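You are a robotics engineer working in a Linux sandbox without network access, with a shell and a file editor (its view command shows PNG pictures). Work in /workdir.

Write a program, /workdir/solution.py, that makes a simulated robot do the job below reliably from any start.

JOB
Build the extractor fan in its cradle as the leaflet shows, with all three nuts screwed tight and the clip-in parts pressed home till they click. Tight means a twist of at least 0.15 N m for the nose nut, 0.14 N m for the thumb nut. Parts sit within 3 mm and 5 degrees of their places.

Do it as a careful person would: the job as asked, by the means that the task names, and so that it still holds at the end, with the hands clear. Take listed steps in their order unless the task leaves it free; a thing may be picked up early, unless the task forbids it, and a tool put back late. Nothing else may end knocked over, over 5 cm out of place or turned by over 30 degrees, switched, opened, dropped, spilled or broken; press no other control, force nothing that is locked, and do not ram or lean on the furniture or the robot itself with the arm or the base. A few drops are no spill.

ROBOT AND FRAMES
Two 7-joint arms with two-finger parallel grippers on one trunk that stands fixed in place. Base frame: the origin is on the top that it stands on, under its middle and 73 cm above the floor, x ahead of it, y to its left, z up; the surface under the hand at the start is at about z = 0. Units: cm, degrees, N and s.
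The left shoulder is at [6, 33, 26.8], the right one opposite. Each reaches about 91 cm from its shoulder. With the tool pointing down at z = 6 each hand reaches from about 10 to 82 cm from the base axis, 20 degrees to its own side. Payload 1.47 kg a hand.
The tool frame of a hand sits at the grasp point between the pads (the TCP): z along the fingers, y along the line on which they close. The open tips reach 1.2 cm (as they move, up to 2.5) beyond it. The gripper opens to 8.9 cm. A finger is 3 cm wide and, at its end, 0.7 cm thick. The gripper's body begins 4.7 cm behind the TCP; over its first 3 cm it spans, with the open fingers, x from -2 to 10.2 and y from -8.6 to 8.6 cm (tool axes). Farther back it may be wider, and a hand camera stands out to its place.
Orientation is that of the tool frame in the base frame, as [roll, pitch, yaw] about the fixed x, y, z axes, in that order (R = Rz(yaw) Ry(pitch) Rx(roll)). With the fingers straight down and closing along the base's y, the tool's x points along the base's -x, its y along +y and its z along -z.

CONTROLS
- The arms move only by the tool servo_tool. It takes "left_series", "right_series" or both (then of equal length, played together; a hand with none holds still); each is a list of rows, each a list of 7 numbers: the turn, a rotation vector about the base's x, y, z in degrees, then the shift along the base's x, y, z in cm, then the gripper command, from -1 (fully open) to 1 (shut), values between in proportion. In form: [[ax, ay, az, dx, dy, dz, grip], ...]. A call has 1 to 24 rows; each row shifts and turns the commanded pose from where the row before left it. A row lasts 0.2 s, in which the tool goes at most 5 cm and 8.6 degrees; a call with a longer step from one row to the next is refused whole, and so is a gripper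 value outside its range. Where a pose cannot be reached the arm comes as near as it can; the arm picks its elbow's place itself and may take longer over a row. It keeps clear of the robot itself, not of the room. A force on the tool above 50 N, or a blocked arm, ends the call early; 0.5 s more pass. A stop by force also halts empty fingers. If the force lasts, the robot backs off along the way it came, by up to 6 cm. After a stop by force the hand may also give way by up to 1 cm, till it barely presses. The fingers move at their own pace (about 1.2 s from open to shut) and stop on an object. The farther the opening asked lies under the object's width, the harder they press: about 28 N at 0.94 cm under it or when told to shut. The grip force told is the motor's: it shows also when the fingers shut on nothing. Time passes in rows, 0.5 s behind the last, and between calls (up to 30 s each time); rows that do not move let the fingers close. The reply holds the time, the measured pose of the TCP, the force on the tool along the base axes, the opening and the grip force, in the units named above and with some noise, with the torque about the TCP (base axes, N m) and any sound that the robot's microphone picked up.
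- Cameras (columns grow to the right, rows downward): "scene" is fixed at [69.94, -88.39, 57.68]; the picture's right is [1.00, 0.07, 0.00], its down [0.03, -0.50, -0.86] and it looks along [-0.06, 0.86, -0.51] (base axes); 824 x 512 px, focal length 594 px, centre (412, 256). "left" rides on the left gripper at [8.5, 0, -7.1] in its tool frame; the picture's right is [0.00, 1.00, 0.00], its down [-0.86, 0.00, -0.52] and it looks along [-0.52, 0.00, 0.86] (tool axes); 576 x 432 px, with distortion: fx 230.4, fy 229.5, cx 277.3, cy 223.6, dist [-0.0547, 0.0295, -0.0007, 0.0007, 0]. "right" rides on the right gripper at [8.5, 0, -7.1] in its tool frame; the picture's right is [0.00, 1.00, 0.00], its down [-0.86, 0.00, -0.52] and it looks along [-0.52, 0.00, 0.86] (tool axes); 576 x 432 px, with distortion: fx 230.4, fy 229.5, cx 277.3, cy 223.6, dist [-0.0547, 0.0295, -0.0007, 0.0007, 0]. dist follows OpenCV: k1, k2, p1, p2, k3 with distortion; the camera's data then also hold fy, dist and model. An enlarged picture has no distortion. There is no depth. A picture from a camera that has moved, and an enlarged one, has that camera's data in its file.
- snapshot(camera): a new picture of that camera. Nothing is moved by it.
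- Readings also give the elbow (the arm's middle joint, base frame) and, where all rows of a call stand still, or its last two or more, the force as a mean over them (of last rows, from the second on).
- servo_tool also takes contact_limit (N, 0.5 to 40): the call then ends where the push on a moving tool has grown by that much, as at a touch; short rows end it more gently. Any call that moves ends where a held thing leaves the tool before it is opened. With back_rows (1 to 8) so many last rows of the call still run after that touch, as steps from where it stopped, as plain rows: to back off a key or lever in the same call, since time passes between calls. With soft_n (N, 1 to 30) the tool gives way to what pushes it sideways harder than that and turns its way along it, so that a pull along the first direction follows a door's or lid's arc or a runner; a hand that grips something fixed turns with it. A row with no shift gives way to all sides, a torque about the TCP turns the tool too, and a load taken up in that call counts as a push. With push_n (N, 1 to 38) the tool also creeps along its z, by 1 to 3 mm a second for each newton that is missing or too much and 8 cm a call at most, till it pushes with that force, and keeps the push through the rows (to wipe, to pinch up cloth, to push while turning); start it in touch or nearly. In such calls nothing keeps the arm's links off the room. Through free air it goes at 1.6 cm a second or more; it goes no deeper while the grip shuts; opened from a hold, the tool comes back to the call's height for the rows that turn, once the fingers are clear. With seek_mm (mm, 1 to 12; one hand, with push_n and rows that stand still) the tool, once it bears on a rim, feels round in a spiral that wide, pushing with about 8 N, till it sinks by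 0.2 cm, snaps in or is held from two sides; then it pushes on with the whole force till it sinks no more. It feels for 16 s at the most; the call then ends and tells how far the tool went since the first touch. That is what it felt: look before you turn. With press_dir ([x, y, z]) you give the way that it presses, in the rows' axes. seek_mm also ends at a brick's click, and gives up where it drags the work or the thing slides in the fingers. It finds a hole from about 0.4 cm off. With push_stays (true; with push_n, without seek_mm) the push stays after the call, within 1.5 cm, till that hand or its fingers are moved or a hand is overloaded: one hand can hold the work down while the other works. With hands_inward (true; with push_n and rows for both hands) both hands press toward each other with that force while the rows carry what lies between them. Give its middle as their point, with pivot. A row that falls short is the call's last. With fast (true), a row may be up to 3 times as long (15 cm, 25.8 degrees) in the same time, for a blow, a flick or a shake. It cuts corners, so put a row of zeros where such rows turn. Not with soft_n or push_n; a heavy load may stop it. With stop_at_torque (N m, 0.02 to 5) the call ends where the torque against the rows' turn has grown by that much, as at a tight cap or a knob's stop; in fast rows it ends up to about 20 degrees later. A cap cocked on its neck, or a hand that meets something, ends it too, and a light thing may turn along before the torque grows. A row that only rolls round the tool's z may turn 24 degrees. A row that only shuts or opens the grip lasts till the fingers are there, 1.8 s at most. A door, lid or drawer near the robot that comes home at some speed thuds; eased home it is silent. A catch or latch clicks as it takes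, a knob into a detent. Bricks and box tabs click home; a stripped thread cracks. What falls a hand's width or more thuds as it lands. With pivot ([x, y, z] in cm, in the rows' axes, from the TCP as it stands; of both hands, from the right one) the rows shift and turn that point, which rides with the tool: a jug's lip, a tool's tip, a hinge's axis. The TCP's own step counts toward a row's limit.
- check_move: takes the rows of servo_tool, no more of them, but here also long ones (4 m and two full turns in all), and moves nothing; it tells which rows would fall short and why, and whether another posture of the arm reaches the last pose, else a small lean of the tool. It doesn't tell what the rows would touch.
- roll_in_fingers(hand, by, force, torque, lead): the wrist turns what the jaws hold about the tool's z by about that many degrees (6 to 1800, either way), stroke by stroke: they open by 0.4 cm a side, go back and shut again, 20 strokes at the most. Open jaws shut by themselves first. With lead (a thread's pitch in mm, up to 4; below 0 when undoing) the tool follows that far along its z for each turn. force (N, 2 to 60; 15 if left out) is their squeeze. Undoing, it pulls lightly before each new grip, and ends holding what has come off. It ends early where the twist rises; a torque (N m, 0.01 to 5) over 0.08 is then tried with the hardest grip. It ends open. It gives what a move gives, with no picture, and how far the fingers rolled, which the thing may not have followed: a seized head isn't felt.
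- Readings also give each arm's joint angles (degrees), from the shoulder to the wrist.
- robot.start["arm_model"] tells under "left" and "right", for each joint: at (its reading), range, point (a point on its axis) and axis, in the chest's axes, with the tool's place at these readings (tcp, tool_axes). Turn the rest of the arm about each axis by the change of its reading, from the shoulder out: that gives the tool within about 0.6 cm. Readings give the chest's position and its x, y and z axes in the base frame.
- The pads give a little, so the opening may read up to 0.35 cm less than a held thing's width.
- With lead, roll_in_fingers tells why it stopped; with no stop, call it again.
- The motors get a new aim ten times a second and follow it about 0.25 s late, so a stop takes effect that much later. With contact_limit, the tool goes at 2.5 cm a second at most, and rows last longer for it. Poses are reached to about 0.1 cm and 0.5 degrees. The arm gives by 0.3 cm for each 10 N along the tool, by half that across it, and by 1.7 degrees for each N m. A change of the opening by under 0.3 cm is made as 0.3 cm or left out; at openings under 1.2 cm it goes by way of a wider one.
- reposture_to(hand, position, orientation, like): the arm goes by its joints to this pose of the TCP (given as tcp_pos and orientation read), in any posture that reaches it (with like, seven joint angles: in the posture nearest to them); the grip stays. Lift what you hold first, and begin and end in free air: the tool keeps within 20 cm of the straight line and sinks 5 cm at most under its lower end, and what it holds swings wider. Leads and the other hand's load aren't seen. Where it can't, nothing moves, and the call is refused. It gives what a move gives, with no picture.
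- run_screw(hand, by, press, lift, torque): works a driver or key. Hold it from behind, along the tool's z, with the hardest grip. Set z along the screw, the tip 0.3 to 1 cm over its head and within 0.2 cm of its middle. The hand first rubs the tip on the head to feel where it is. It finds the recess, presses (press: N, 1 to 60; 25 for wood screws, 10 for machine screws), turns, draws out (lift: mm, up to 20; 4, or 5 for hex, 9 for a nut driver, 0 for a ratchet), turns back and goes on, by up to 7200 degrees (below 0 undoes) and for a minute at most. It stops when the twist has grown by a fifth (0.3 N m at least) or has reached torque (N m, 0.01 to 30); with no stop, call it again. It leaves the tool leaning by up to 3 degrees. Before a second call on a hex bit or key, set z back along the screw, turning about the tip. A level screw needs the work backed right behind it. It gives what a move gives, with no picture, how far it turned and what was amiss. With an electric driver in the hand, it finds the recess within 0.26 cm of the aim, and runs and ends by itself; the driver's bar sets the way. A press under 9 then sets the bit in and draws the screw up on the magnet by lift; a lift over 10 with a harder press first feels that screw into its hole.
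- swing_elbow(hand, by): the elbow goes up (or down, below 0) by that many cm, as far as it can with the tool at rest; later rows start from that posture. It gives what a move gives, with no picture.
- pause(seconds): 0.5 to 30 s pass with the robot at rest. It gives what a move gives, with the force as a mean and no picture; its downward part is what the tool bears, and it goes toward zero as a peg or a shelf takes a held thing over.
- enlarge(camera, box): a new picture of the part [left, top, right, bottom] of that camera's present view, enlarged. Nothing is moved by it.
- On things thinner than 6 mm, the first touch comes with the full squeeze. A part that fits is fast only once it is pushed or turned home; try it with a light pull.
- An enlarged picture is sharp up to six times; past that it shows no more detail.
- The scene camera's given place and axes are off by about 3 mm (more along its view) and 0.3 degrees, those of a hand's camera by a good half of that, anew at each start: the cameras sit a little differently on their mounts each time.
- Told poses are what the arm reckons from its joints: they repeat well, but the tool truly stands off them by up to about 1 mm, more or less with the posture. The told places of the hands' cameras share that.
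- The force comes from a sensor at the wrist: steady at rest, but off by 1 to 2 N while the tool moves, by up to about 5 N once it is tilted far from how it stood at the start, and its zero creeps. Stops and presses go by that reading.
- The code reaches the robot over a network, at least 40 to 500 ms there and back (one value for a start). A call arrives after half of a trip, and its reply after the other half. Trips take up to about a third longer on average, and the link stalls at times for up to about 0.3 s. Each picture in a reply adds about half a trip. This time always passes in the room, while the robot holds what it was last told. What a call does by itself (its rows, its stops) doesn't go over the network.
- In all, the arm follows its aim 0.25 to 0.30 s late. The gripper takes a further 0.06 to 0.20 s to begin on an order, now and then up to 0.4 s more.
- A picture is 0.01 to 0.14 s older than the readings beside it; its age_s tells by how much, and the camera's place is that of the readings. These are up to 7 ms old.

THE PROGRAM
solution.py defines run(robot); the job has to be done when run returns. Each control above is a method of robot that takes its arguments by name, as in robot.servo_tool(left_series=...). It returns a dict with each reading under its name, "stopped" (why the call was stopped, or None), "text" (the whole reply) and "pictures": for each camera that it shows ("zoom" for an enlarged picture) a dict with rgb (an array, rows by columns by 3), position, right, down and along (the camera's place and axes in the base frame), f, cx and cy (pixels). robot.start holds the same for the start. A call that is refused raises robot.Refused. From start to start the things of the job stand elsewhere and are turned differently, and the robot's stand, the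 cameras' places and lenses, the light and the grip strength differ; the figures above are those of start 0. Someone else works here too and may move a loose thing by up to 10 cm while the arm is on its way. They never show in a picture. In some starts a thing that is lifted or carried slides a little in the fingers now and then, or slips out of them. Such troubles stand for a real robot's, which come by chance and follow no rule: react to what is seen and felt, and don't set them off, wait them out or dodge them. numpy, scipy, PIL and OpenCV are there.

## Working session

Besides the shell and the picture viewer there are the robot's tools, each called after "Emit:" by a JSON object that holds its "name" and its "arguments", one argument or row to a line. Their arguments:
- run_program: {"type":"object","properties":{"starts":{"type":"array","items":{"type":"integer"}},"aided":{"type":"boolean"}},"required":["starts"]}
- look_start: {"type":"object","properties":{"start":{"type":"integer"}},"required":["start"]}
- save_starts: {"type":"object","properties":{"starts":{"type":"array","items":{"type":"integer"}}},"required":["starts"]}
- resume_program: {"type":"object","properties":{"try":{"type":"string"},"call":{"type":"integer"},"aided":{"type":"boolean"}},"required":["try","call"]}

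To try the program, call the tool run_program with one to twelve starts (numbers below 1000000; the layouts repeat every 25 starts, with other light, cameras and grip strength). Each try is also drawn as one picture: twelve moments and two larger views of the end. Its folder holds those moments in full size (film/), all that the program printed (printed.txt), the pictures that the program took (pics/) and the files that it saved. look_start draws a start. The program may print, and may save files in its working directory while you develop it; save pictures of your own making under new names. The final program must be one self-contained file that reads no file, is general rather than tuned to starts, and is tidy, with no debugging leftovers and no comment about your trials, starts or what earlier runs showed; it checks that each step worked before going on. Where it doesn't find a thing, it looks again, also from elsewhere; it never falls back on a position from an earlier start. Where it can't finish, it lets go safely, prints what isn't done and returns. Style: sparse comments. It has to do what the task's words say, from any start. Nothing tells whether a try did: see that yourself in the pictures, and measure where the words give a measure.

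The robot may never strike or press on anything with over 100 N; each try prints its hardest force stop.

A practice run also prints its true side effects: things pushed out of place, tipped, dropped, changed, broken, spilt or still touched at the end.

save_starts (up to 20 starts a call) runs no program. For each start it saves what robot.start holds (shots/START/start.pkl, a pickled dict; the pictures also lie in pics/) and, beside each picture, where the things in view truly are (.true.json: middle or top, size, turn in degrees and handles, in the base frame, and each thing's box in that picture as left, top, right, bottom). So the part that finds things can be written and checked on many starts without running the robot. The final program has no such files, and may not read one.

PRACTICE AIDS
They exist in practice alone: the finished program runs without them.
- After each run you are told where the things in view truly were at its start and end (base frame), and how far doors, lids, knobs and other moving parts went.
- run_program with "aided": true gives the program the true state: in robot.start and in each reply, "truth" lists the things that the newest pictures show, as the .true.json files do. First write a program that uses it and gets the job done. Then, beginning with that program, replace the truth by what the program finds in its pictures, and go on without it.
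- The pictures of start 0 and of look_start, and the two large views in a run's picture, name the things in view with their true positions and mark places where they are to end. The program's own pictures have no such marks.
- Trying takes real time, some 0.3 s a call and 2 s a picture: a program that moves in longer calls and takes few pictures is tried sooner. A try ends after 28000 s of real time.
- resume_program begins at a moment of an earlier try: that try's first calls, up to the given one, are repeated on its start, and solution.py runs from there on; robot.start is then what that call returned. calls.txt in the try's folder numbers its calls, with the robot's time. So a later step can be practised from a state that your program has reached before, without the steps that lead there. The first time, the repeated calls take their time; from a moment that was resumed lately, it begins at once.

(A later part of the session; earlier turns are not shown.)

Emit:
{"name": "run_program", "arguments": {
  "starts": [58,59,60,61,62,65,66,67,68,70,71,73],
  "aided": true
}}

```text
start 58: the program ran to its end; ended at 1661 s after 951 calls; force stops 0; side effects: none; picture: runs/044_start58/film.png
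truly, at the start (base frame, cm): fan motor middle [68.1, 20.5, 4.9], turned -175.0 degrees; impeller middle [36.3, 26.9, 2.4], turned 92.0 degrees; front frame middle [47.3, -29.5, 3.4], turned 90.0 degrees; motor hood middle [52.3, 15.9, 2.2], turned -1.0 degrees; nose nut middle [65.2, 7.1, 2.2], turned 45.0 degrees; terminal block middle [61.1, -43.9, 2.0], turned 154.0 degrees; capacitor middle [68.1, -35.4, 2.1], turned 137.0 degrees; timer module middle [67.7, -27.3, 1.8], turned 1.0 degrees; wiring cover middle [62.3, -29.5, 3.0], turned 90.0 degrees; pilot lens middle [68.3, -14.9, 2.0], turned 91.0 degrees; thumb nut middle [44.9, 12.1, 2.1], turned 118.0 degrees; thumb nut middle [59.5, 15.2, 2.1], turned -166.0 degrees; grille slat middle [62.3, 27.5, 2.0], turned 90.0 degrees; grille slat middle [57.8, 27.5, 2.0], turned 90.0 degrees; grille slat middle [53.3, 27.5, 2.0], turned 90.0 degrees; grille slat middle [48.8, 27.5, 2.0], turned 90.0 degrees
truly, at the end (base frame, cm): fan motor middle [55.3, -7.4, 5.6], turned 90.0 degrees; impeller middle [55.3, -7.4, 6.9], turned 70.0 degrees; front frame middle [55.3, -7.5, 9.3], turned -90.0 degrees; motor hood middle [55.3, -7.5, 4.3], turned -90.0 degrees; nose nut middle [55.3, -7.4, 9.2], turned -23.0 degrees; terminal block middle [44.7, -12.1, 8.4], turned -90.0 degrees; capacitor middle [44.7, -7.5, 8.6], turned 52.0 degrees; timer module middle [44.7, -3.1, 8.6], turned 90.0 degrees; wiring cover middle [44.7, -7.5, 8.9], turned 90.0 degrees; pilot lens middle [44.7, -7.5, 11.0], turned 116.0 degrees; thumb nut middle [48.3, -0.6, 12.4], turned 75.0 degrees; thumb nut middle [62.3, -14.4, 12.4], turned -145.0 degrees; grille slat middle [50.3, -7.5, 11.6], turned -90.0 degrees; grille slat middle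 [52.8, -7.5, 11.6], turned -90.0 degrees; grille slat middle [55.3, -7.5, 11.6], turned -90.0 degrees; grille slat middle [57.8, -7.5, 11.6], turned -90.0 degrees

start 59: the program ran to its end; ended at 1504 s after 968 calls; force stops 0; side effects: none; picture: runs/044_start59/film.png
truly, at the start (base frame, cm): fan motor middle [71.6, -0.4, 4.3], turned 49.0 degrees; impeller middle [43.8, 11.5, 2.6], turned 90.0 degrees; front frame middle [47.3, -29.5, 3.4], turned 90.0 degrees; motor hood middle [58.2, 13.0, 2.2], turned 84.0 degrees; nose nut middle [60.1, 6.5, 2.2], turned -66.0 degrees; terminal block middle [52.6, -40.2, 2.0], turned -150.0 degrees; capacitor middle [47.3, -40.4, 2.1], turned 81.0 degrees; timer module middle [44.3, -41.0, 1.8], turned 85.0 degrees; wiring cover middle [66.8, -30.1, 3.0], turned 84.0 degrees; pilot lens middle [58.6, -33.7, 2.0], turned -133.0 degrees; thumb nut middle [63.3, 12.0, 2.1], turned 90.0 degrees; thumb nut middle [52.8, 14.4, 2.1], turned -101.0 degrees; grille slat middle [62.3, 27.5, 2.0], turned 90.0 degrees; grille slat middle [57.8, 27.5, 2.0], turned 90.0 degrees; grille slat middle [53.3, 27.5, 2.0], turned 90.0 degrees; grille slat middle [48.8, 27.5, 2.0], turned 90.0 degrees
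truly, at the end (base frame, cm): fan motor middle [55.3, -7.5, 5.6], turned 90.0 degrees; impeller middle [55.3, -7.5, 6.9], turned 17.0 degrees; front frame middle [55.3, -7.5, 9.3], turned -90.0 degrees; motor hood middle [55.3, -7.5, 4.3], turned -90.0 degrees; nose nut middle [55.3, -7.5, 9.2], turned -169.0 degrees; timer module middle [44.7, -3.1, 8.6], turned -90.0 degrees; wiring cover middle [44.7, -7.5, 8.9], turned -90.0 degrees; pilot lens middle [44.7, -7.5, 11.0], turned -104.0 degrees; thumb nut middle [62.3, -14.5, 12.4], turned 106.0 degrees; thumb nut middle [48.3, -0.6, 12.4], turned -145.0 degrees; grille slat middle [50.3, -7.5, 11.6], turned -90.0 degrees; grille slat middle [52.8, -7.5, 11.6], turned -91.0 degrees; grille slat middle [55.3, -7.5, 11.6], turned -90.0 degrees; grille slat middle [57.8, -7.6, 11.6], turned -90.0 degrees; grille slat middle [60.3, -7.6, 11.6], turned -90.0 degrees; small yellow t-shirt middle [24.3, -47.9, 2.8], its own corners (two of the hem, then the upper outer ends) [[30.6, -49.7, 0.2], [27.7, -41.0, 0.2], [24.7, -38.3, 0.1], [28.7, -56.1, 0.1]], the middle of its top edge [14.3, -45.8, 0.2], 20% lying open

start 60: the program ran to its end; ended at 2040 s after 1312 calls; force stops 0; side effects: none; picture: runs/044_start60/film.png
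truly, at the start (base frame, cm): fan motor middle [62.8, 7.2, 4.9], turned -154.0 degrees; impeller middle [30.4, 25.9, 2.2], turned -31.0 degrees; front frame middle [42.9, -30.2, 3.4], turned 0.0 degrees; motor hood middle [44.8, 8.3, 2.2], turned 134.0 degrees; nose nut middle [62.0, 15.9, 2.2], turned -87.0 degrees; terminal block middle [47.8, -44.9, 2.0], turned 107.0 degrees; capacitor middle [41.0, -46.8, 2.1], turned -60.0 degrees; timer module middle [35.5, -45.6, 1.8], turned -69.0 degrees; wiring cover middle [61.2, -37.3, 3.0], turned -88.0 degrees; pilot lens middle [51.5, -44.6, 2.0], turned 88.0 degrees; thumb nut middle [39.3, 11.6, 2.1], turned 178.0 degrees; thumb nut middle [52.5, 7.9, 2.1], turned -87.0 degrees; grille slat middle [57.3, 22.5, 2.0], turned 90.0 degrees; grille slat middle [52.8, 22.5, 2.0], turned 90.0 degrees; grille slat middle [48.3, 22.5, 2.0], turned 90.0 degrees; grille slat middle [43.8, 22.5, 2.0], turned 90.0 degrees
truly, at the end (base frame, cm): fan motor middle [50.4, -12.5, 5.6], turned 0.0 degrees; impeller middle [50.4, -12.6, 6.9], turned -116.0 degrees; front frame middle [50.4, -12.5, 9.3], turned 90.0 degrees; motor hood middle [50.3, -12.5, 4.3], turned -1.0 degrees; nose nut middle [50.4, -12.5, 9.2], turned -165.0 degrees; wiring cover middle [39.7, -12.5, 8.9], turned 90.0 degrees; pilot lens middle [39.7, -12.5, 11.0], turned -19.0 degrees; thumb nut middle [43.4, -5.6, 12.4], turned 105.0 degrees; thumb nut middle [57.3, -19.5, 12.4], turned -96.0 degrees; grille slat middle [45.4, -12.5, 11.6], turned -90.0 degrees; grille slat middle [47.9, -12.5, 11.6], turned -90.0 degrees; grille slat middle [50.4, -12.5, 11.6], turned -90.0 degrees; grille slat middle [52.9, -12.6, 11.6], turned -90.0 degrees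; grille slat middle [55.4, -12.6, 11.6], turned 90.0 degrees; small yellow t-shirt middle [19.3, -52.9, 2.8], its own corners (two of the hem, then the upper outer ends) [[25.6, -54.7, 0.2], [22.7, -46.0, 0.2], [19.7, -43.3, 0.1], [23.7, -61.1, 0.1]], the middle of its top edge [9.3, -50.8, 0.2], 20% lying open

start 61: the program ran to its end; ended at 2430 s after 1384 calls; force stops 0; side effects: none; picture: runs/044_start61/film.png
truly, at the start (base frame, cm): fan motor middle [72.3, 21.8, 4.1], turned -14.0 degrees; impeller middle [43.8, 11.5, 2.6], turned 90.0 degrees; front frame middle [47.3, -29.5, 3.4], turned 90.0 degrees; motor hood middle [57.8, 16.5, 2.2], turned -141.0 degrees; nose nut middle [70.5, 0.3, 1.6], turned -33.0 degrees; terminal block middle [38.9, -44.6, 2.0], turned 142.0 degrees; capacitor middle [34.1, -34.3, 0.9], turned -3.0 degrees; timer module middle [69.9, -39.7, 1.5], turned -128.0 degrees; wiring cover middle [68.3, -25.9, 3.0], turned -65.0 degrees; pilot lens middle [59.0, -42.6, 2.0], turned 119.0 degrees; thumb nut middle [63.3, 12.0, 2.1], turned 90.0 degrees; thumb nut middle [63.3, 17.2, 2.1], turned 90.0 degrees; grille slat middle [62.3, 27.5, 2.0], turned 90.0 degrees; grille slat middle [57.8, 27.5, 2.0], turned 90.0 degrees; grille slat middle [53.5, 30.5, 1.7], turned 90.0 degrees; grille slat middle [48.8, 27.5, 2.0], turned 90.0 degrees
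truly, at the end (base frame, cm): fan motor middle [55.3, -7.6, 5.6], turned -179.0 degrees; impeller middle [55.2, -7.6, 6.9], turned 13.0 degrees; front frame middle [55.3, -7.7, 9.3], turned -90.0 degrees; motor hood middle [55.3, -7.6, 4.3], turned 90.0 degrees; nose nut middle [55.3, -7.6, 9.2], turned -73.0 degrees; capacitor middle [44.7, -7.6, 8.6], turned 51.0 degrees; timer module middle [44.7, -3.2, 8.6], turned -90.0 degrees; wiring cover middle [44.7, -7.6, 8.9], turned -90.0 degrees; pilot lens middle [44.7, -7.6, 11.0], turned 149.0 degrees; thumb nut middle [62.3, -14.5, 12.4], turned -55.0 degrees; thumb nut middle [48.3, -0.7, 12.4], turned 50.0 degrees; grille slat middle [52.8, -7.7, 11.6], turned -90.0 degrees; grille slat middle [55.3, -7.7, 11.6], turned -90.0 degrees; grille slat middle [50.3, -7.7, 11.6], turned -90.0 degrees; grille slat middle [57.8, -7.7, 11.6], turned -90.0 degrees; grille slat middle [60.3, -7.7, 11.6], turned -90.0 degrees

start 62: the program ran to its end; ended at 1637 s after 971 calls; force stops 0; side effects: none; picture: runs/044_start62/film.png
truly, at the start (base frame, cm): fan motor middle [54.8, 8.0, 4.9], turned 90.0 degrees; impeller middle [41.0, 12.6, 2.6], turned 0.0 degrees; front frame middle [47.3, -29.5, 3.4], turned 90.0 degrees; motor hood middle [52.8, 15.5, 2.2], turned 88.0 degrees; nose nut middle [60.4, 5.9, 2.2], turned -169.0 degrees; terminal block middle [38.9, -43.1, 2.0], turned 17.0 degrees; capacitor middle [59.8, -42.1, 2.1], turned 166.0 degrees; timer module middle [35.4, -34.2, 1.2], turned -24.0 degrees; wiring cover middle [62.3, -29.5, 3.0], turned 90.0 degrees; pilot lens middle [67.7, -31.2, 2.0], turned -36.0 degrees; thumb nut middle [59.9, 13.0, 2.1], turned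 10.0 degrees; thumb nut middle [63.3, 17.2, 2.1], turned 90.0 degrees; grille slat middle [62.3, 27.5, 2.0], turned 90.0 degrees; grille slat middle [57.8, 27.5, 2.0], turned 90.0 degrees; grille slat middle [53.3, 27.5, 2.0], turned 90.0 degrees; grille slat middle [48.8, 27.5, 2.0], turned 90.0 degrees
truly, at the end (base frame, cm): fan motor middle [55.3, -7.4, 5.6], turned -90.0 degrees; impeller middle [55.3, -7.5, 6.9], turned -33.0 degrees; front frame middle [55.4, -7.5, 9.3], turned -90.0 degrees; motor hood middle [55.3, -7.5, 4.3], turned 0.0 degrees; nose nut middle [55.3, -7.4, 9.2], turned 93.0 degrees; terminal block middle [44.7, -12.1, 8.4], turned -90.0 degrees; capacitor middle [44.7, -7.5, 8.7], turned -51.0 degrees; timer module middle [44.7, -3.1, 8.6], turned -91.0 degrees; wiring cover middle [44.7, -7.5, 8.9], turned 90.0 degrees; pilot lens middle [44.7, -7.5, 11.0], turned -7.0 degrees; thumb nut middle [48.3, -0.6, 12.4], turned -31.0 degrees; thumb nut middle [62.3, -14.4, 12.4], turned 116.0 degrees; grille slat middle [50.4, -7.5, 11.6], turned -90.0 degrees; grille slat middle [52.9, -7.5, 11.6], turned -90.0 degrees; grille slat middle [55.4, -7.5, 11.6], turned -90.0 degrees; grille slat middle [57.9, -7.5, 11.6], turned -90.0 degrees

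start 65: the program ran to its end; ended at 2117 s after 1047 calls; force stops 0; side effects: none; picture: runs/044_start65/film.png
truly, at the start (base frame, cm): fan motor middle [66.8, 23.5, 4.9], turned 144.0 degrees; impeller middle [43.8, 11.5, 2.6], turned 90.0 degrees; front frame middle [47.3, -29.5, 3.4], turned 90.0 degrees; motor hood middle [54.7, 14.8, 2.2], turned -161.0 degrees; nose nut middle [62.1, 7.1, 2.2], turned 68.0 degrees; terminal block middle [40.0, -41.5, 2.0], turned 74.0 degrees; capacitor middle [53.9, -18.3, 2.1], turned 80.0 degrees; timer module middle [70.1, -33.1, 1.5], turned -122.0 degrees; wiring cover middle [62.9, -26.8, 3.0], turned 84.0 degrees; pilot lens middle [50.6, -43.9, 2.0], turned -58.0 degrees; thumb nut middle [63.3, 12.0, 2.1], turned 90.0 degrees; thumb nut middle [63.3, 17.2, 2.1], turned 90.0 degrees; grille slat middle [62.3, 27.5, 2.0], turned 90.0 degrees; grille slat middle [57.8, 27.5, 2.0], turned 90.0 degrees; grille slat middle [53.3, 27.5, 2.0], turned 90.0 degrees; grille slat middle [48.8, 27.5, 2.0], turned 90.0 degrees
truly, at the end (base frame, cm): fan motor middle [55.3, -7.5, 5.6], turned -179.0 degrees; impeller middle [55.2, -7.5, 6.9], turned 18.0 degrees; front frame middle [47.3, -29.5, 3.4], turned 90.0 degrees; motor hood middle [55.3, -7.5, 4.3], turned 90.0 degrees; nose nut middle [55.3, -7.5, 9.2], turned -34.0 degrees; terminal block middle [40.0, -41.5, 2.0], turned 74.0 degrees; capacitor middle [56.8, 14.3, 2.5], turned -149.0 degrees; timer module middle [44.7, -3.1, 8.6], turned -91.0 degrees; wiring cover middle [62.9, -26.8, 3.0], turned 84.0 degrees; pilot lens middle [50.6, -43.9, 2.0], turned -58.0 degrees; thumb nut middle [63.3, 12.0, 2.1], turned 90.0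 degrees; thumb nut middle [63.3, 17.2, 2.1], turned 90.0 degrees; grille slat middle [62.3, 27.5, 2.0], turned 90.0 degrees; grille slat middle [57.8, 27.5, 2.0], turned 90.0 degrees; grille slat middle [53.3, 27.5, 2.0], turned 90.0 degrees; grille slat middle [48.8, 27.5, 2.0], turned 90.0 degrees
Stopped: the capacitor is not to be seen. Not fitted: capacitor, terminal block, wiring cover, front frame, thumb nut, thumb nut, pilot lens, slat, slat, slat, slat, slat

start 66: the program ran to its end; ended at 1805 s after 1123 calls; force stops 0; side effects: none; picture: runs/044_start66/film.png
truly, at the start (base frame, cm): fan motor middle [69.2, 9.0, 4.9], turned 63.0 degrees; impeller middle [43.8, 11.5, 2.6], turned 90.0 degrees; front frame middle [47.3, -29.5, 3.4], turned 90.0 degrees; motor hood middle [54.8, 16.0, 2.2], turned 90.0 degrees; nose nut middle [70.3, 31.3, 1.6], turned 128.0 degrees; terminal block middle [43.3, -44.0, 2.3], turned 90.0 degrees; capacitor middle [37.6, -41.4, 2.1], turned 83.0 degrees; timer module middle [59.2, -40.2, 1.8], turned -169.0 degrees; wiring cover middle [62.3, -29.5, 3.0], turned 90.0 degrees; pilot lens middle [68.8, -33.8, 2.0], turned 66.0 degrees; thumb nut middle [63.3, 12.0, 2.1], turned 90.0 degrees; thumb nut middle [60.9, 17.5, 2.1], turned -46.0 degrees; grille slat middle [62.3, 27.5, 2.0], turned 90.0 degrees; grille slat middle [57.8, 27.5, 2.0], turned 90.0 degrees; grille slat middle [53.3, 27.5, 2.0], turned 90.0 degrees; grille slat middle [48.8, 27.5, 2.0], turned 90.0 degrees
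truly, at the end (base frame, cm): fan motor middle [55.3, -7.5, 5.6], turned 91.0 degrees; impeller middle [55.3, -7.5, 6.9], turned 17.0 degrees; front frame middle [55.4, -7.6, 9.3], turned -90.0 degrees; motor hood middle [55.3, -7.5, 4.3], turned -90.0 degrees; nose nut middle [55.3, -7.5, 9.2], turned 127.0 degrees; terminal block middle [44.7, -12.1, 8.4], turned -89.0 degrees; capacitor middle [44.7, -7.5, 8.6], turned 46.0 degrees; timer module middle [44.7, -3.1, 8.6], turned -91.0 degrees; wiring cover middle [44.7, -7.5, 8.9], turned 90.0 degrees; pilot lens middle [44.6, -7.5, 11.0], turned 96.0 degrees; thumb nut middle [48.3, -0.6, 12.4], turned -40.0 degrees; thumb nut middle [62.3, -14.4, 12.4], turned 66.0 degrees; grille slat middle [50.4, -7.6, 11.6], turned -90.0 degrees; grille slat middle [52.9, -7.6, 11.6], turned -90.0 degrees; grille slat middle [55.4, -7.6, 11.6], turned -90.0 degrees; grille slat middle [57.9, -7.5, 11.6], turned -90.0 degrees
solution.py:1866: UserWarning: Gimbal lock detected. Setting third angle to zero since it is not possible to uniquely determine all angles.
  self.mount(self.todo[0])

start 67: the program ran to its end; ended at 1569 s after 1030 calls; force stops 0; side effects: none; picture: runs/044_start67/film.png
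truly, at the start (base frame, cm): fan motor middle [54.8, 8.0, 4.9], turned 90.0 degrees; impeller middle [43.8, 11.5, 2.6], turned 90.0 degrees; front frame middle [47.3, -29.5, 3.4], turned 90.0 degrees; motor hood middle [52.5, 16.9, 2.2], turned 163.0 degrees; nose nut middle [66.8, 23.2, 2.2], turned -165.0 degrees; terminal block middle [53.4, -41.2, 2.0], turned 1.0 degrees; capacitor middle [67.7, -32.6, 2.1], turned 42.0 degrees; timer module middle [59.0, -40.6, 1.8], turned 9.0 degrees; wiring cover middle [62.3, -29.5, 3.0], turned 90.0 degrees; pilot lens middle [67.4, -40.0, 2.0], turned -37.0 degrees; thumb nut middle [63.2, 15.6, 2.1], turned -64.0 degrees; thumb nut middle [58.8, 15.5, 2.1], turned -39.0 degrees; grille slat middle [62.3, 27.5, 2.0], turned 90.0 degrees; grille slat middle [57.8, 27.5, 2.0], turned 90.0 degrees; grille slat middle [53.3, 27.5, 2.0], turned 90.0 degrees; grille slat middle [48.8, 27.5, 2.0], turned 90.0 degrees
truly, at the end (base frame, cm): fan motor middle [55.3, -7.5, 5.6], turned -90.0 degrees; impeller middle [55.4, -7.4, 6.9], turned -13.0 degrees; front frame middle [55.3, -7.5, 9.3], turned -90.0 degrees; motor hood middle [55.3, -7.5, 4.3], turned -90.0 degrees; nose nut middle [55.3, -7.5, 9.2], turned 146.0 degrees; capacitor middle [44.7, -7.5, 8.6], turned 78.0 degrees; timer module middle [44.7, -3.1, 8.6], turned -92.0 degrees; wiring cover middle [44.7, -7.5, 8.9], turned 90.0 degrees; pilot lens middle [44.7, -7.5, 11.0], turned -7.0 degrees; thumb nut middle [48.3, -0.6, 12.4], turned -114.0 degrees; thumb nut middle [62.3, -14.4, 12.4], turned 33.0 degrees; grille slat middle [52.8, -7.5, 11.6], turned -90.0 degrees; grille slat middle [55.3, -7.5, 11.6], turned -90.0 degrees; grille slat middle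 [57.8, -7.5, 11.6], turned -90.0 degrees; grille slat middle [50.3, -7.5, 11.6], turned -90.0 degrees; grille slat middle [60.3, -7.5, 11.6], turned -90.0 degrees

start 68: the program ran to its end; ended at 2187 s after 1177 calls; force stops 0; side effects: none; picture: runs/044_start68/film.png
truly, at the start (base frame, cm): fan motor middle [74.7, 5.7, 1.8], turned 121.0 degrees; impeller middle [43.8, 11.5, 2.6], turned 90.0 degrees; front frame middle [49.2, -26.1, 3.4], turned 5.0 degrees; motor hood middle [54.8, 16.0, 2.2], turned 90.0 degrees; nose nut middle [70.7, -10.2, 1.0], turned -155.0 degrees; terminal block middle [54.9, -43.0, 2.0], turned 89.0 degrees; capacitor middle [46.7, -44.5, 2.1], turned 35.0 degrees; timer module middle [60.6, -38.5, 1.8], turned -27.0 degrees; wiring cover middle [66.6, -26.7, 3.0], turned -129.0 degrees; pilot lens middle [45.1, -40.1, 2.0], turned 162.0 degrees; thumb nut middle [63.3, 12.0, 2.1], turned 90.0 degrees; thumb nut middle [63.3, 17.2, 2.1], turned 90.0 degrees; grille slat middle [62.3, 27.5, 2.0], turned 90.0 degrees; grille slat middle [57.9, 31.2, 1.7], turned -96.0 degrees; grille slat middle [53.3, 27.5, 2.0], turned 90.0 degrees; grille slat middle [48.8, 27.5, 2.0], turned 90.0 degrees
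truly, at the end (base frame, cm): fan motor middle [55.3, -7.6, 5.6], turned -179.0 degrees; impeller middle [55.3, -7.5, 6.9], turned 17.0 degrees; front frame middle [50.1, -26.0, 6.3], turned 15.0 degrees; motor hood middle [55.3, -7.6, 4.3], turned -91.0 degrees; nose nut middle [55.3, -7.6, 9.2], turned 154.0 degrees; terminal block middle [44.7, -12.2, 8.4], turned -90.0 degrees; capacitor middle [44.7, -7.6, 8.6], turned 110.0 degrees; timer module middle [44.7, -3.2, 8.5], turned -90.0 degrees; wiring cover middle [44.7, -7.6, 8.9], turned 90.0 degrees; pilot lens middle [45.1, -40.1, 2.0], turned 162.0 degrees; thumb nut middle [63.3, 12.0, 2.1], turned 90.0 degrees; thumb nut middle [63.3, 17.2, 2.1], turned 90.0 degrees; grille slat middle [62.3, 27.5, 2.0], turned 90.0 degrees; grille slat middle [57.9, 31.2, 1.7], turned -96.0 degrees; grille slat middle [53.3, 27.5, 2.0], turned 90.0 degrees; grille slat middle [48.8, 27.5, 2.0], turned 90.0 degrees
Stopped: the front frame is not to be seen. Not fitted: front frame, thumb nut, thumb nut, pilot lens, slat, slat, slat, slat, slat

start 70: the program ran to its end; ended at 1639 s after 1141 calls; force stops 0; side effects: none; picture: runs/044_start70/film.png
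truly, at the start (base frame, cm): fan motor middle [61.3, 5.6, 4.9], turned 90.0 degrees; impeller middle [43.8, 11.5, 2.6], turned 90.0 degrees; front frame middle [48.0, -35.1, 3.4], turned -72.0 degrees; motor hood middle [51.9, 17.0, 2.2], turned -92.0 degrees; nose nut middle [70.5, 12.0, 1.5], turned 162.0 degrees; terminal block middle [51.2, -18.7, 2.0], turned -146.0 degrees; capacitor middle [62.1, -42.8, 2.1], turned 130.0 degrees; timer module middle [67.7, -35.4, 1.8], turned -84.0 degrees; wiring cover middle [62.3, -29.5, 3.0], turned 90.0 degrees; pilot lens middle [70.7, -29.4, 0.8], turned 90.0 degrees; thumb nut middle [63.3, 12.0, 2.1], turned 90.0 degrees; thumb nut middle [63.3, 17.2, 2.1], turned 90.0 degrees; grille slat middle [62.3, 27.5, 2.0], turned 90.0 degrees; grille slat middle [58.7, 20.9, 1.7], turned -102.0 degrees; grille slat middle [53.3, 27.5, 2.0], turned 90.0 degrees; grille slat middle [48.8, 27.5, 2.0], turned 90.0 degrees
truly, at the end (base frame, cm): fan motor middle [55.2, -7.5, 5.6], turned -179.0 degrees; impeller middle [55.2, -7.5, 6.9], turned 17.0 degrees; front frame middle [55.3, -7.5, 9.3], turned 90.0 degrees; motor hood middle [55.3, -7.5, 4.3], turned 0.0 degrees; nose nut middle [55.2, -7.5, 9.2], turned 114.0 degrees; capacitor middle [44.7, -7.5, 8.6], turned 97.0 degrees; timer module middle [44.7, -3.1, 8.6], turned -90.0 degrees; wiring cover middle [44.7, -7.5, 8.9], turned 90.0 degrees; pilot lens middle [44.7, -7.5, 11.0], turned 22.0 degrees; thumb nut middle [48.3, -0.6, 12.4], turned 48.0 degrees; thumb nut middle [62.3, -14.4, 12.4], turned 36.0 degrees; grille slat middle [52.8, -7.5, 11.6], turned -90.0 degrees; grille slat middle [50.3, -7.5, 11.6], turned -90.0 degrees; grille slat middle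 [55.3, -7.5, 11.6], turned -90.0 degrees; grille slat middle [57.8, -7.5, 11.6], turned -90.0 degrees; grille slat middle [60.3, -7.5, 11.6], turned -90.0 degrees

start 71: the program ran to its end; ended at 2014 s after 1082 calls; force stops 0; side effects: none; picture: runs/044_start71/film.png
truly, at the start (base frame, cm): fan motor middle [68.1, 9.8, 4.9], turned 50.0 degrees; impeller middle [43.8, 6.5, 2.6], turned 90.0 degrees; front frame middle [47.3, -34.5, 3.4], turned 90.0 degrees; motor hood middle [53.3, 9.2, 2.2], turned 36.0 degrees; nose nut middle [70.3, 3.0, 1.6], turned -90.0 degrees; terminal block middle [34.5, -46.0, 1.1], turned 83.0 degrees; capacitor middle [44.9, -45.2, 2.1], turned 86.0 degrees; timer module middle [68.3, -45.5, 1.8], turned -123.0 degrees; wiring cover middle [64.9, -36.7, 3.0], turned -170.0 degrees; pilot lens middle [66.7, -26.1, 2.0], turned -117.0 degrees; thumb nut middle [59.3, 7.5, 2.1], turned 130.0 degrees; thumb nut middle [60.3, 12.6, 2.1], turned 116.0 degrees; grille slat middle [62.3, 22.5, 2.0], turned 90.0 degrees; grille slat middle [57.8, 22.5, 2.0], turned 90.0 degrees; grille slat middle [53.3, 22.5, 2.0], turned 90.0 degrees; grille slat middle [46.8, 23.8, 1.7], turned -92.0 degrees
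truly, at the end (base frame, cm): fan motor middle [55.3, -12.5, 5.6], turned -89.0 degrees; impeller middle [55.2, -12.5, 6.9], turned 18.0 degrees; front frame middle [55.3, -12.5, 9.3], turned -90.0 degrees; motor hood middle [55.3, -12.5, 4.3], turned -91.0 degrees; nose nut middle [55.3, -12.5, 9.2], turned -17.0 degrees; terminal block middle [44.6, -17.1, 8.4], turned -91.0 degrees; timer module middle [44.7, -8.1, 8.6], turned -91.0 degrees; wiring cover middle [44.7, -12.5, 8.9], turned -90.0 degrees; pilot lens middle [44.7, -12.5, 11.0], turned -118.0 degrees; thumb nut middle [48.3, -5.6, 12.4], turned 88.0 degrees; thumb nut middle [62.2, -19.5, 12.4], turned 98.0 degrees; grille slat middle [52.8, -12.5, 11.6], turned -90.0 degrees; grille slat middle [57.8, -12.5, 11.6], turned -90.0 degrees; grille slat middle [60.3, -12.6, 11.6], turned 90.0 degrees; grille slat middle [50.3, -12.5, 11.6], turned -90.0 degrees; grille slat middle [55.3, -12.5, 11.6], turned -91.0 degrees

start 73: the program ran to its end; ended at 1492 s after 951 calls; force stops 0; side effects: none; picture: runs/044_start73/film.png
truly, at the start (base frame, cm): fan motor middle [68.0, 16.4, 4.9], turned 12.0 degrees; impeller middle [43.8, 11.5, 2.6], turned 90.0 degrees; front frame middle [46.9, -31.6, 3.4], turned 85.0 degrees; motor hood middle [53.6, 16.0, 2.2], turned 50.0 degrees; nose nut middle [58.2, 7.9, 2.2], turned 76.0 degrees; terminal block middle [34.3, -31.3, 0.8], turned -13.0 degrees; capacitor middle [38.5, -20.2, 2.1], turned 36.0 degrees; timer module middle [37.5, -44.0, 1.8], turned 125.0 degrees; wiring cover middle [62.3, -29.5, 3.0], turned 90.0 degrees; pilot lens middle [46.3, -18.2, 2.0], turned -116.0 degrees; thumb nut middle [63.3,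 12.0, 2.1], turned 90.0 degrees; thumb nut middle [63.3, 17.2, 2.1], turned 90.0 degrees; grille slat middle [62.3, 27.5, 2.0], turned 90.0 degrees; grille slat middle [57.8, 27.5, 2.0], turned 90.0 degrees; grille slat middle [53.3, 27.5, 2.0], turned 90.0 degrees; grille slat middle [48.8, 27.5, 2.0], turned 90.0 degrees
truly, at the end (base frame, cm): fan motor middle [55.2, -7.5, 5.6], turned -89.0 degrees; impeller middle [55.2, -7.5, 6.9], turned 19.0 degrees; front frame middle [55.2, -7.5, 9.3], turned 90.0 degrees; motor hood middle [55.2, -7.5, 4.3], turned -90.0 degrees; nose nut middle [55.2, -7.5, 9.2], turned 37.0 degrees; capacitor middle [44.6, -7.5, 8.6], turned -39.0 degrees; wiring cover middle [44.6, -7.5, 8.9], turned 90.0 degrees; pilot lens middle [44.6, -7.5, 11.0], turned -87.0 degrees; thumb nut middle [48.2, -0.6, 12.4], turned 48.0 degrees; thumb nut middle [62.2, -14.4, 12.4], turned 110.0 degrees; grille slat middle [50.2, -7.5, 11.6], turned -90.0 degrees; grille slat middle [52.7, -7.5, 11.6], turned -90.0 degrees; grille slat middle [55.2, -7.5, 11.6], turned -90.0 degrees; grille slat middle [57.7, -7.5, 11.6], turned -90.0 degrees; grille slat middle [60.2, -7.5, 11.6], turned -90.0 degrees; small yellow t-shirt middle [24.3, -47.9, 2.8], its own corners (two of the hem, then the upper outer ends) [[30.6, -49.7, 0.2], [27.7, -41.0, 0.2], [24.7, -38.3, 0.1], [28.7, -56.1, 0.1]], the middle of its top edge [14.3, -45.8, 0.2], 20% lying open
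```

```bash
cd /workdir; ls; ls -d */044* 044* 2>/dev/null; wc -l src/*.py
```

```text
__pycache__
build.sh
dev
pics
runs
shots
show_truth.py
solution.py
src
start0
runs/044_start58
runs/044_start59
runs/044_start60
runs/044_start61
runs/044_start62
runs/044_start65
runs/044_start66
runs/044_start67
runs/044_start68
runs/044_start70
runs/044_start71
runs/044_start73
  218 src/a_geo.py
  131 src/b_parts.py
  186 src/c_vision.py
  231 src/d_bench.py
  223 src/e_arm.py
  123 src/f_job.py
  262 src/g_plan.py
  210 src/h_hand.py
  322 src/i_build.py
 1906 total
[ctx4] batches run in parallel (~2.3 s real per sim s). dev/lg.py PREFIX [starts] = digest of logs. cfg key only=[seat indexes]. Hand-over dropped: flat slat is stood on end, then regrasped.
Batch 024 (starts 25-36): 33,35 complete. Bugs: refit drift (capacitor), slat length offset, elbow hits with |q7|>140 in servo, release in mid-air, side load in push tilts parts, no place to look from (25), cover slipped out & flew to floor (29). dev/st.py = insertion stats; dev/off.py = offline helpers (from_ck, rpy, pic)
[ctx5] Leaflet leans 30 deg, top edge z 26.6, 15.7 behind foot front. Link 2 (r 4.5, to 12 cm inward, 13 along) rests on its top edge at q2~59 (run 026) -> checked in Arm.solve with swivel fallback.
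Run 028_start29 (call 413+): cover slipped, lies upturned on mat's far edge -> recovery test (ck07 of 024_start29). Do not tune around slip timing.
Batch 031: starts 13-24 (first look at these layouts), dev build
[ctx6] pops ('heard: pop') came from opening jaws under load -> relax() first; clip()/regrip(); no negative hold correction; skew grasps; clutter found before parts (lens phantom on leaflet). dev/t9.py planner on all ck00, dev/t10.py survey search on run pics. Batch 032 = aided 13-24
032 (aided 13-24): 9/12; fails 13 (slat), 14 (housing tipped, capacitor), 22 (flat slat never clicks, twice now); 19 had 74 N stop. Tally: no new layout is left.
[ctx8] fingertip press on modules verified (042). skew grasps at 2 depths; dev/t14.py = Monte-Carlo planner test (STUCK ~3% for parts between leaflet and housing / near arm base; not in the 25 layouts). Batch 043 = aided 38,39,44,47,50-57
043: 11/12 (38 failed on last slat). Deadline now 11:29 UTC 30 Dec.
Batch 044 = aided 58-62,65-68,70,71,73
```

```bash
cd /workdir; for s in 58 59 60 61 62 65 66 67 68 70 71 73; do echo "== $s"; grep -E "TROUBLE|heard: (thud|pop|crack)|refused" runs/044_start$s/log.txt | cut -c1-170 | head -20; done; ls runs/044_start65 | head -50
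```

```text
== 58
== 59
refused [ 53.14 -47.65  12.  ] [-180.   -55.    60.6] 0 0 reposture_to was refused: it found no way there; nothing moved
== 60
refused [ 52.97 -51.46  12.  ] [ 180.    34.9 -158.9] 1 1 reposture_to was refused: it found no way there; nothing moved
TROUBLE the right arm was stopped on its way
    ['heard: thud']
TROUBLE the right arm was stopped on its way
TROUBLE the spot is not bare
TROUBLE the wiring cover is not where it was
TROUBLE the wiring cover has not clicked
TROUBLE the pilot lens is not where it was
== 61
    ['heard: thud']
TROUBLE the right arm was stopped on its way
    ['heard: thud']
TROUBLE the right arm was stopped on its way
TROUBLE the thumb nut is not where it was
TROUBLE the thumb nut is not where it was
    ['heard: thud']
TROUBLE the left arm was stopped on its way
TROUBLE the thumb nut is not where it was
TROUBLE the thumb nut does not go in
TROUBLE the thumb nut is not where it was
    ['heard: thud']
TROUBLE the left arm was stopped on its way
== 62
TROUBLE the motor is not between the jaws
TROUBLE the capacitor is not where it was
TROUBLE the right arm was stopped on its way
refused [ 56.51 -47.36  12.  ] [180.  -55.2  47.1] 2 0 reposture_to was refused: it found no way there; nothing moved
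TROUBLE the front frame is not between the jaws
== 65
    ['heard: thud']
TROUBLE the left arm was stopped on its way
TROUBLE the capacitor is not to be seen
TROUBLE the capacitor is not to be seen
TROUBLE the capacitor is not to be seen
TROUBLE the capacitor is not to be seen
TROUBLE the capacitor is not to be seen
TROUBLE the capacitor is not to be seen
TROUBLE the capacitor is not to be seen
TROUBLE the capacitor is not to be seen
== 66
    ['heard: thud']
TROUBLE the left arm was stopped on its way
TROUBLE the left arm was stopped on its way
TROUBLE the left arm was stopped on its way
TROUBLE the left arm was stopped on its way
TROUBLE the thumb nut is not where it was
    ['heard: thud']
TROUBLE the right arm was stopped on its way
== 67
TROUBLE the terminal block is not between the jaws
refused [ 52.36 -47.75  12.  ] [-180.   -55.1   67.4] 1 0 reposture_to was refused: it found no way there; nothing moved
TROUBLE the thumb nut is not between the jaws
    ['heard: thud']
TROUBLE the left arm was stopped on its way
TROUBLE the thumb nut is not where it was
TROUBLE the slat is not between the jaws
== 68
TROUBLE the hood is not between the jaws
refused [ 63.28 -44.85  12.  ] [ 180.    35.  -146.5] 1 1 reposture_to was refused: it found no way there; nothing moved
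TROUBLE the right arm was stopped on its way
TROUBLE the front frame is not to be seen
TROUBLE the front frame is not to be seen
TROUBLE the front frame is not to be seen
TROUBLE the front frame is not to be seen
TROUBLE the front frame is not to be seen
TROUBLE the front frame is not to be seen
TROUBLE the front frame is not to be seen
TROUBLE the front frame is not to be seen
== 70
refused [44.69 11.18 12.  ] [-180.    35.2 -174.2] 1 1 reposture_to was refused: it found no way there; nothing moved
    ['heard: thud']
TROUBLE the left arm was stopped on its way
TROUBLE the jaws met something on their way to the thumb nut
TROUBLE the jaws met something on their way to the thumb nut
== 71
TROUBLE the left arm was stopped on its way
TROUBLE the right arm was stopped on its way
TROUBLE the left arm was stopped on its way
== 73
refused [ 59.16 -47.81  12.  ] [-180.    34.8 -115.2] 1 0 reposture_to was refused: it found no way there; nothing moved
refused [53.37  6.73 16.  ] [-180.   -54.7  -92.9] 1 0 reposture_to was refused: it found no way there; nothing moved
calls.txt
ck00.pkl
ck01.pkl
ck02.pkl
ck03.pkl
ck04.pkl
ck05.pkl
film
film.png
k001_hold_motor.jpg
k002_base_housing.jpg
k003_verify_motor.jpg
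k004_hold_hood.jpg
k005_base_housing.jpg
k006_verify_hood.jpg
k007_hold_impeller.jpg
k008_base_housing.jpg
k009_verify_impeller.jpg
k010_hold_nut.jpg
k011_base_housing.jpg
k012_verify_nut.jpg
k013_hold_module.jpg
k014_hold_module.jpg
k015_hold_module.jpg
k016_base_housing.jpg
k017_verify_module.jpg
k018_hold_capacitor.jpg
log.txt
pics
printed.txt
solution.py
```

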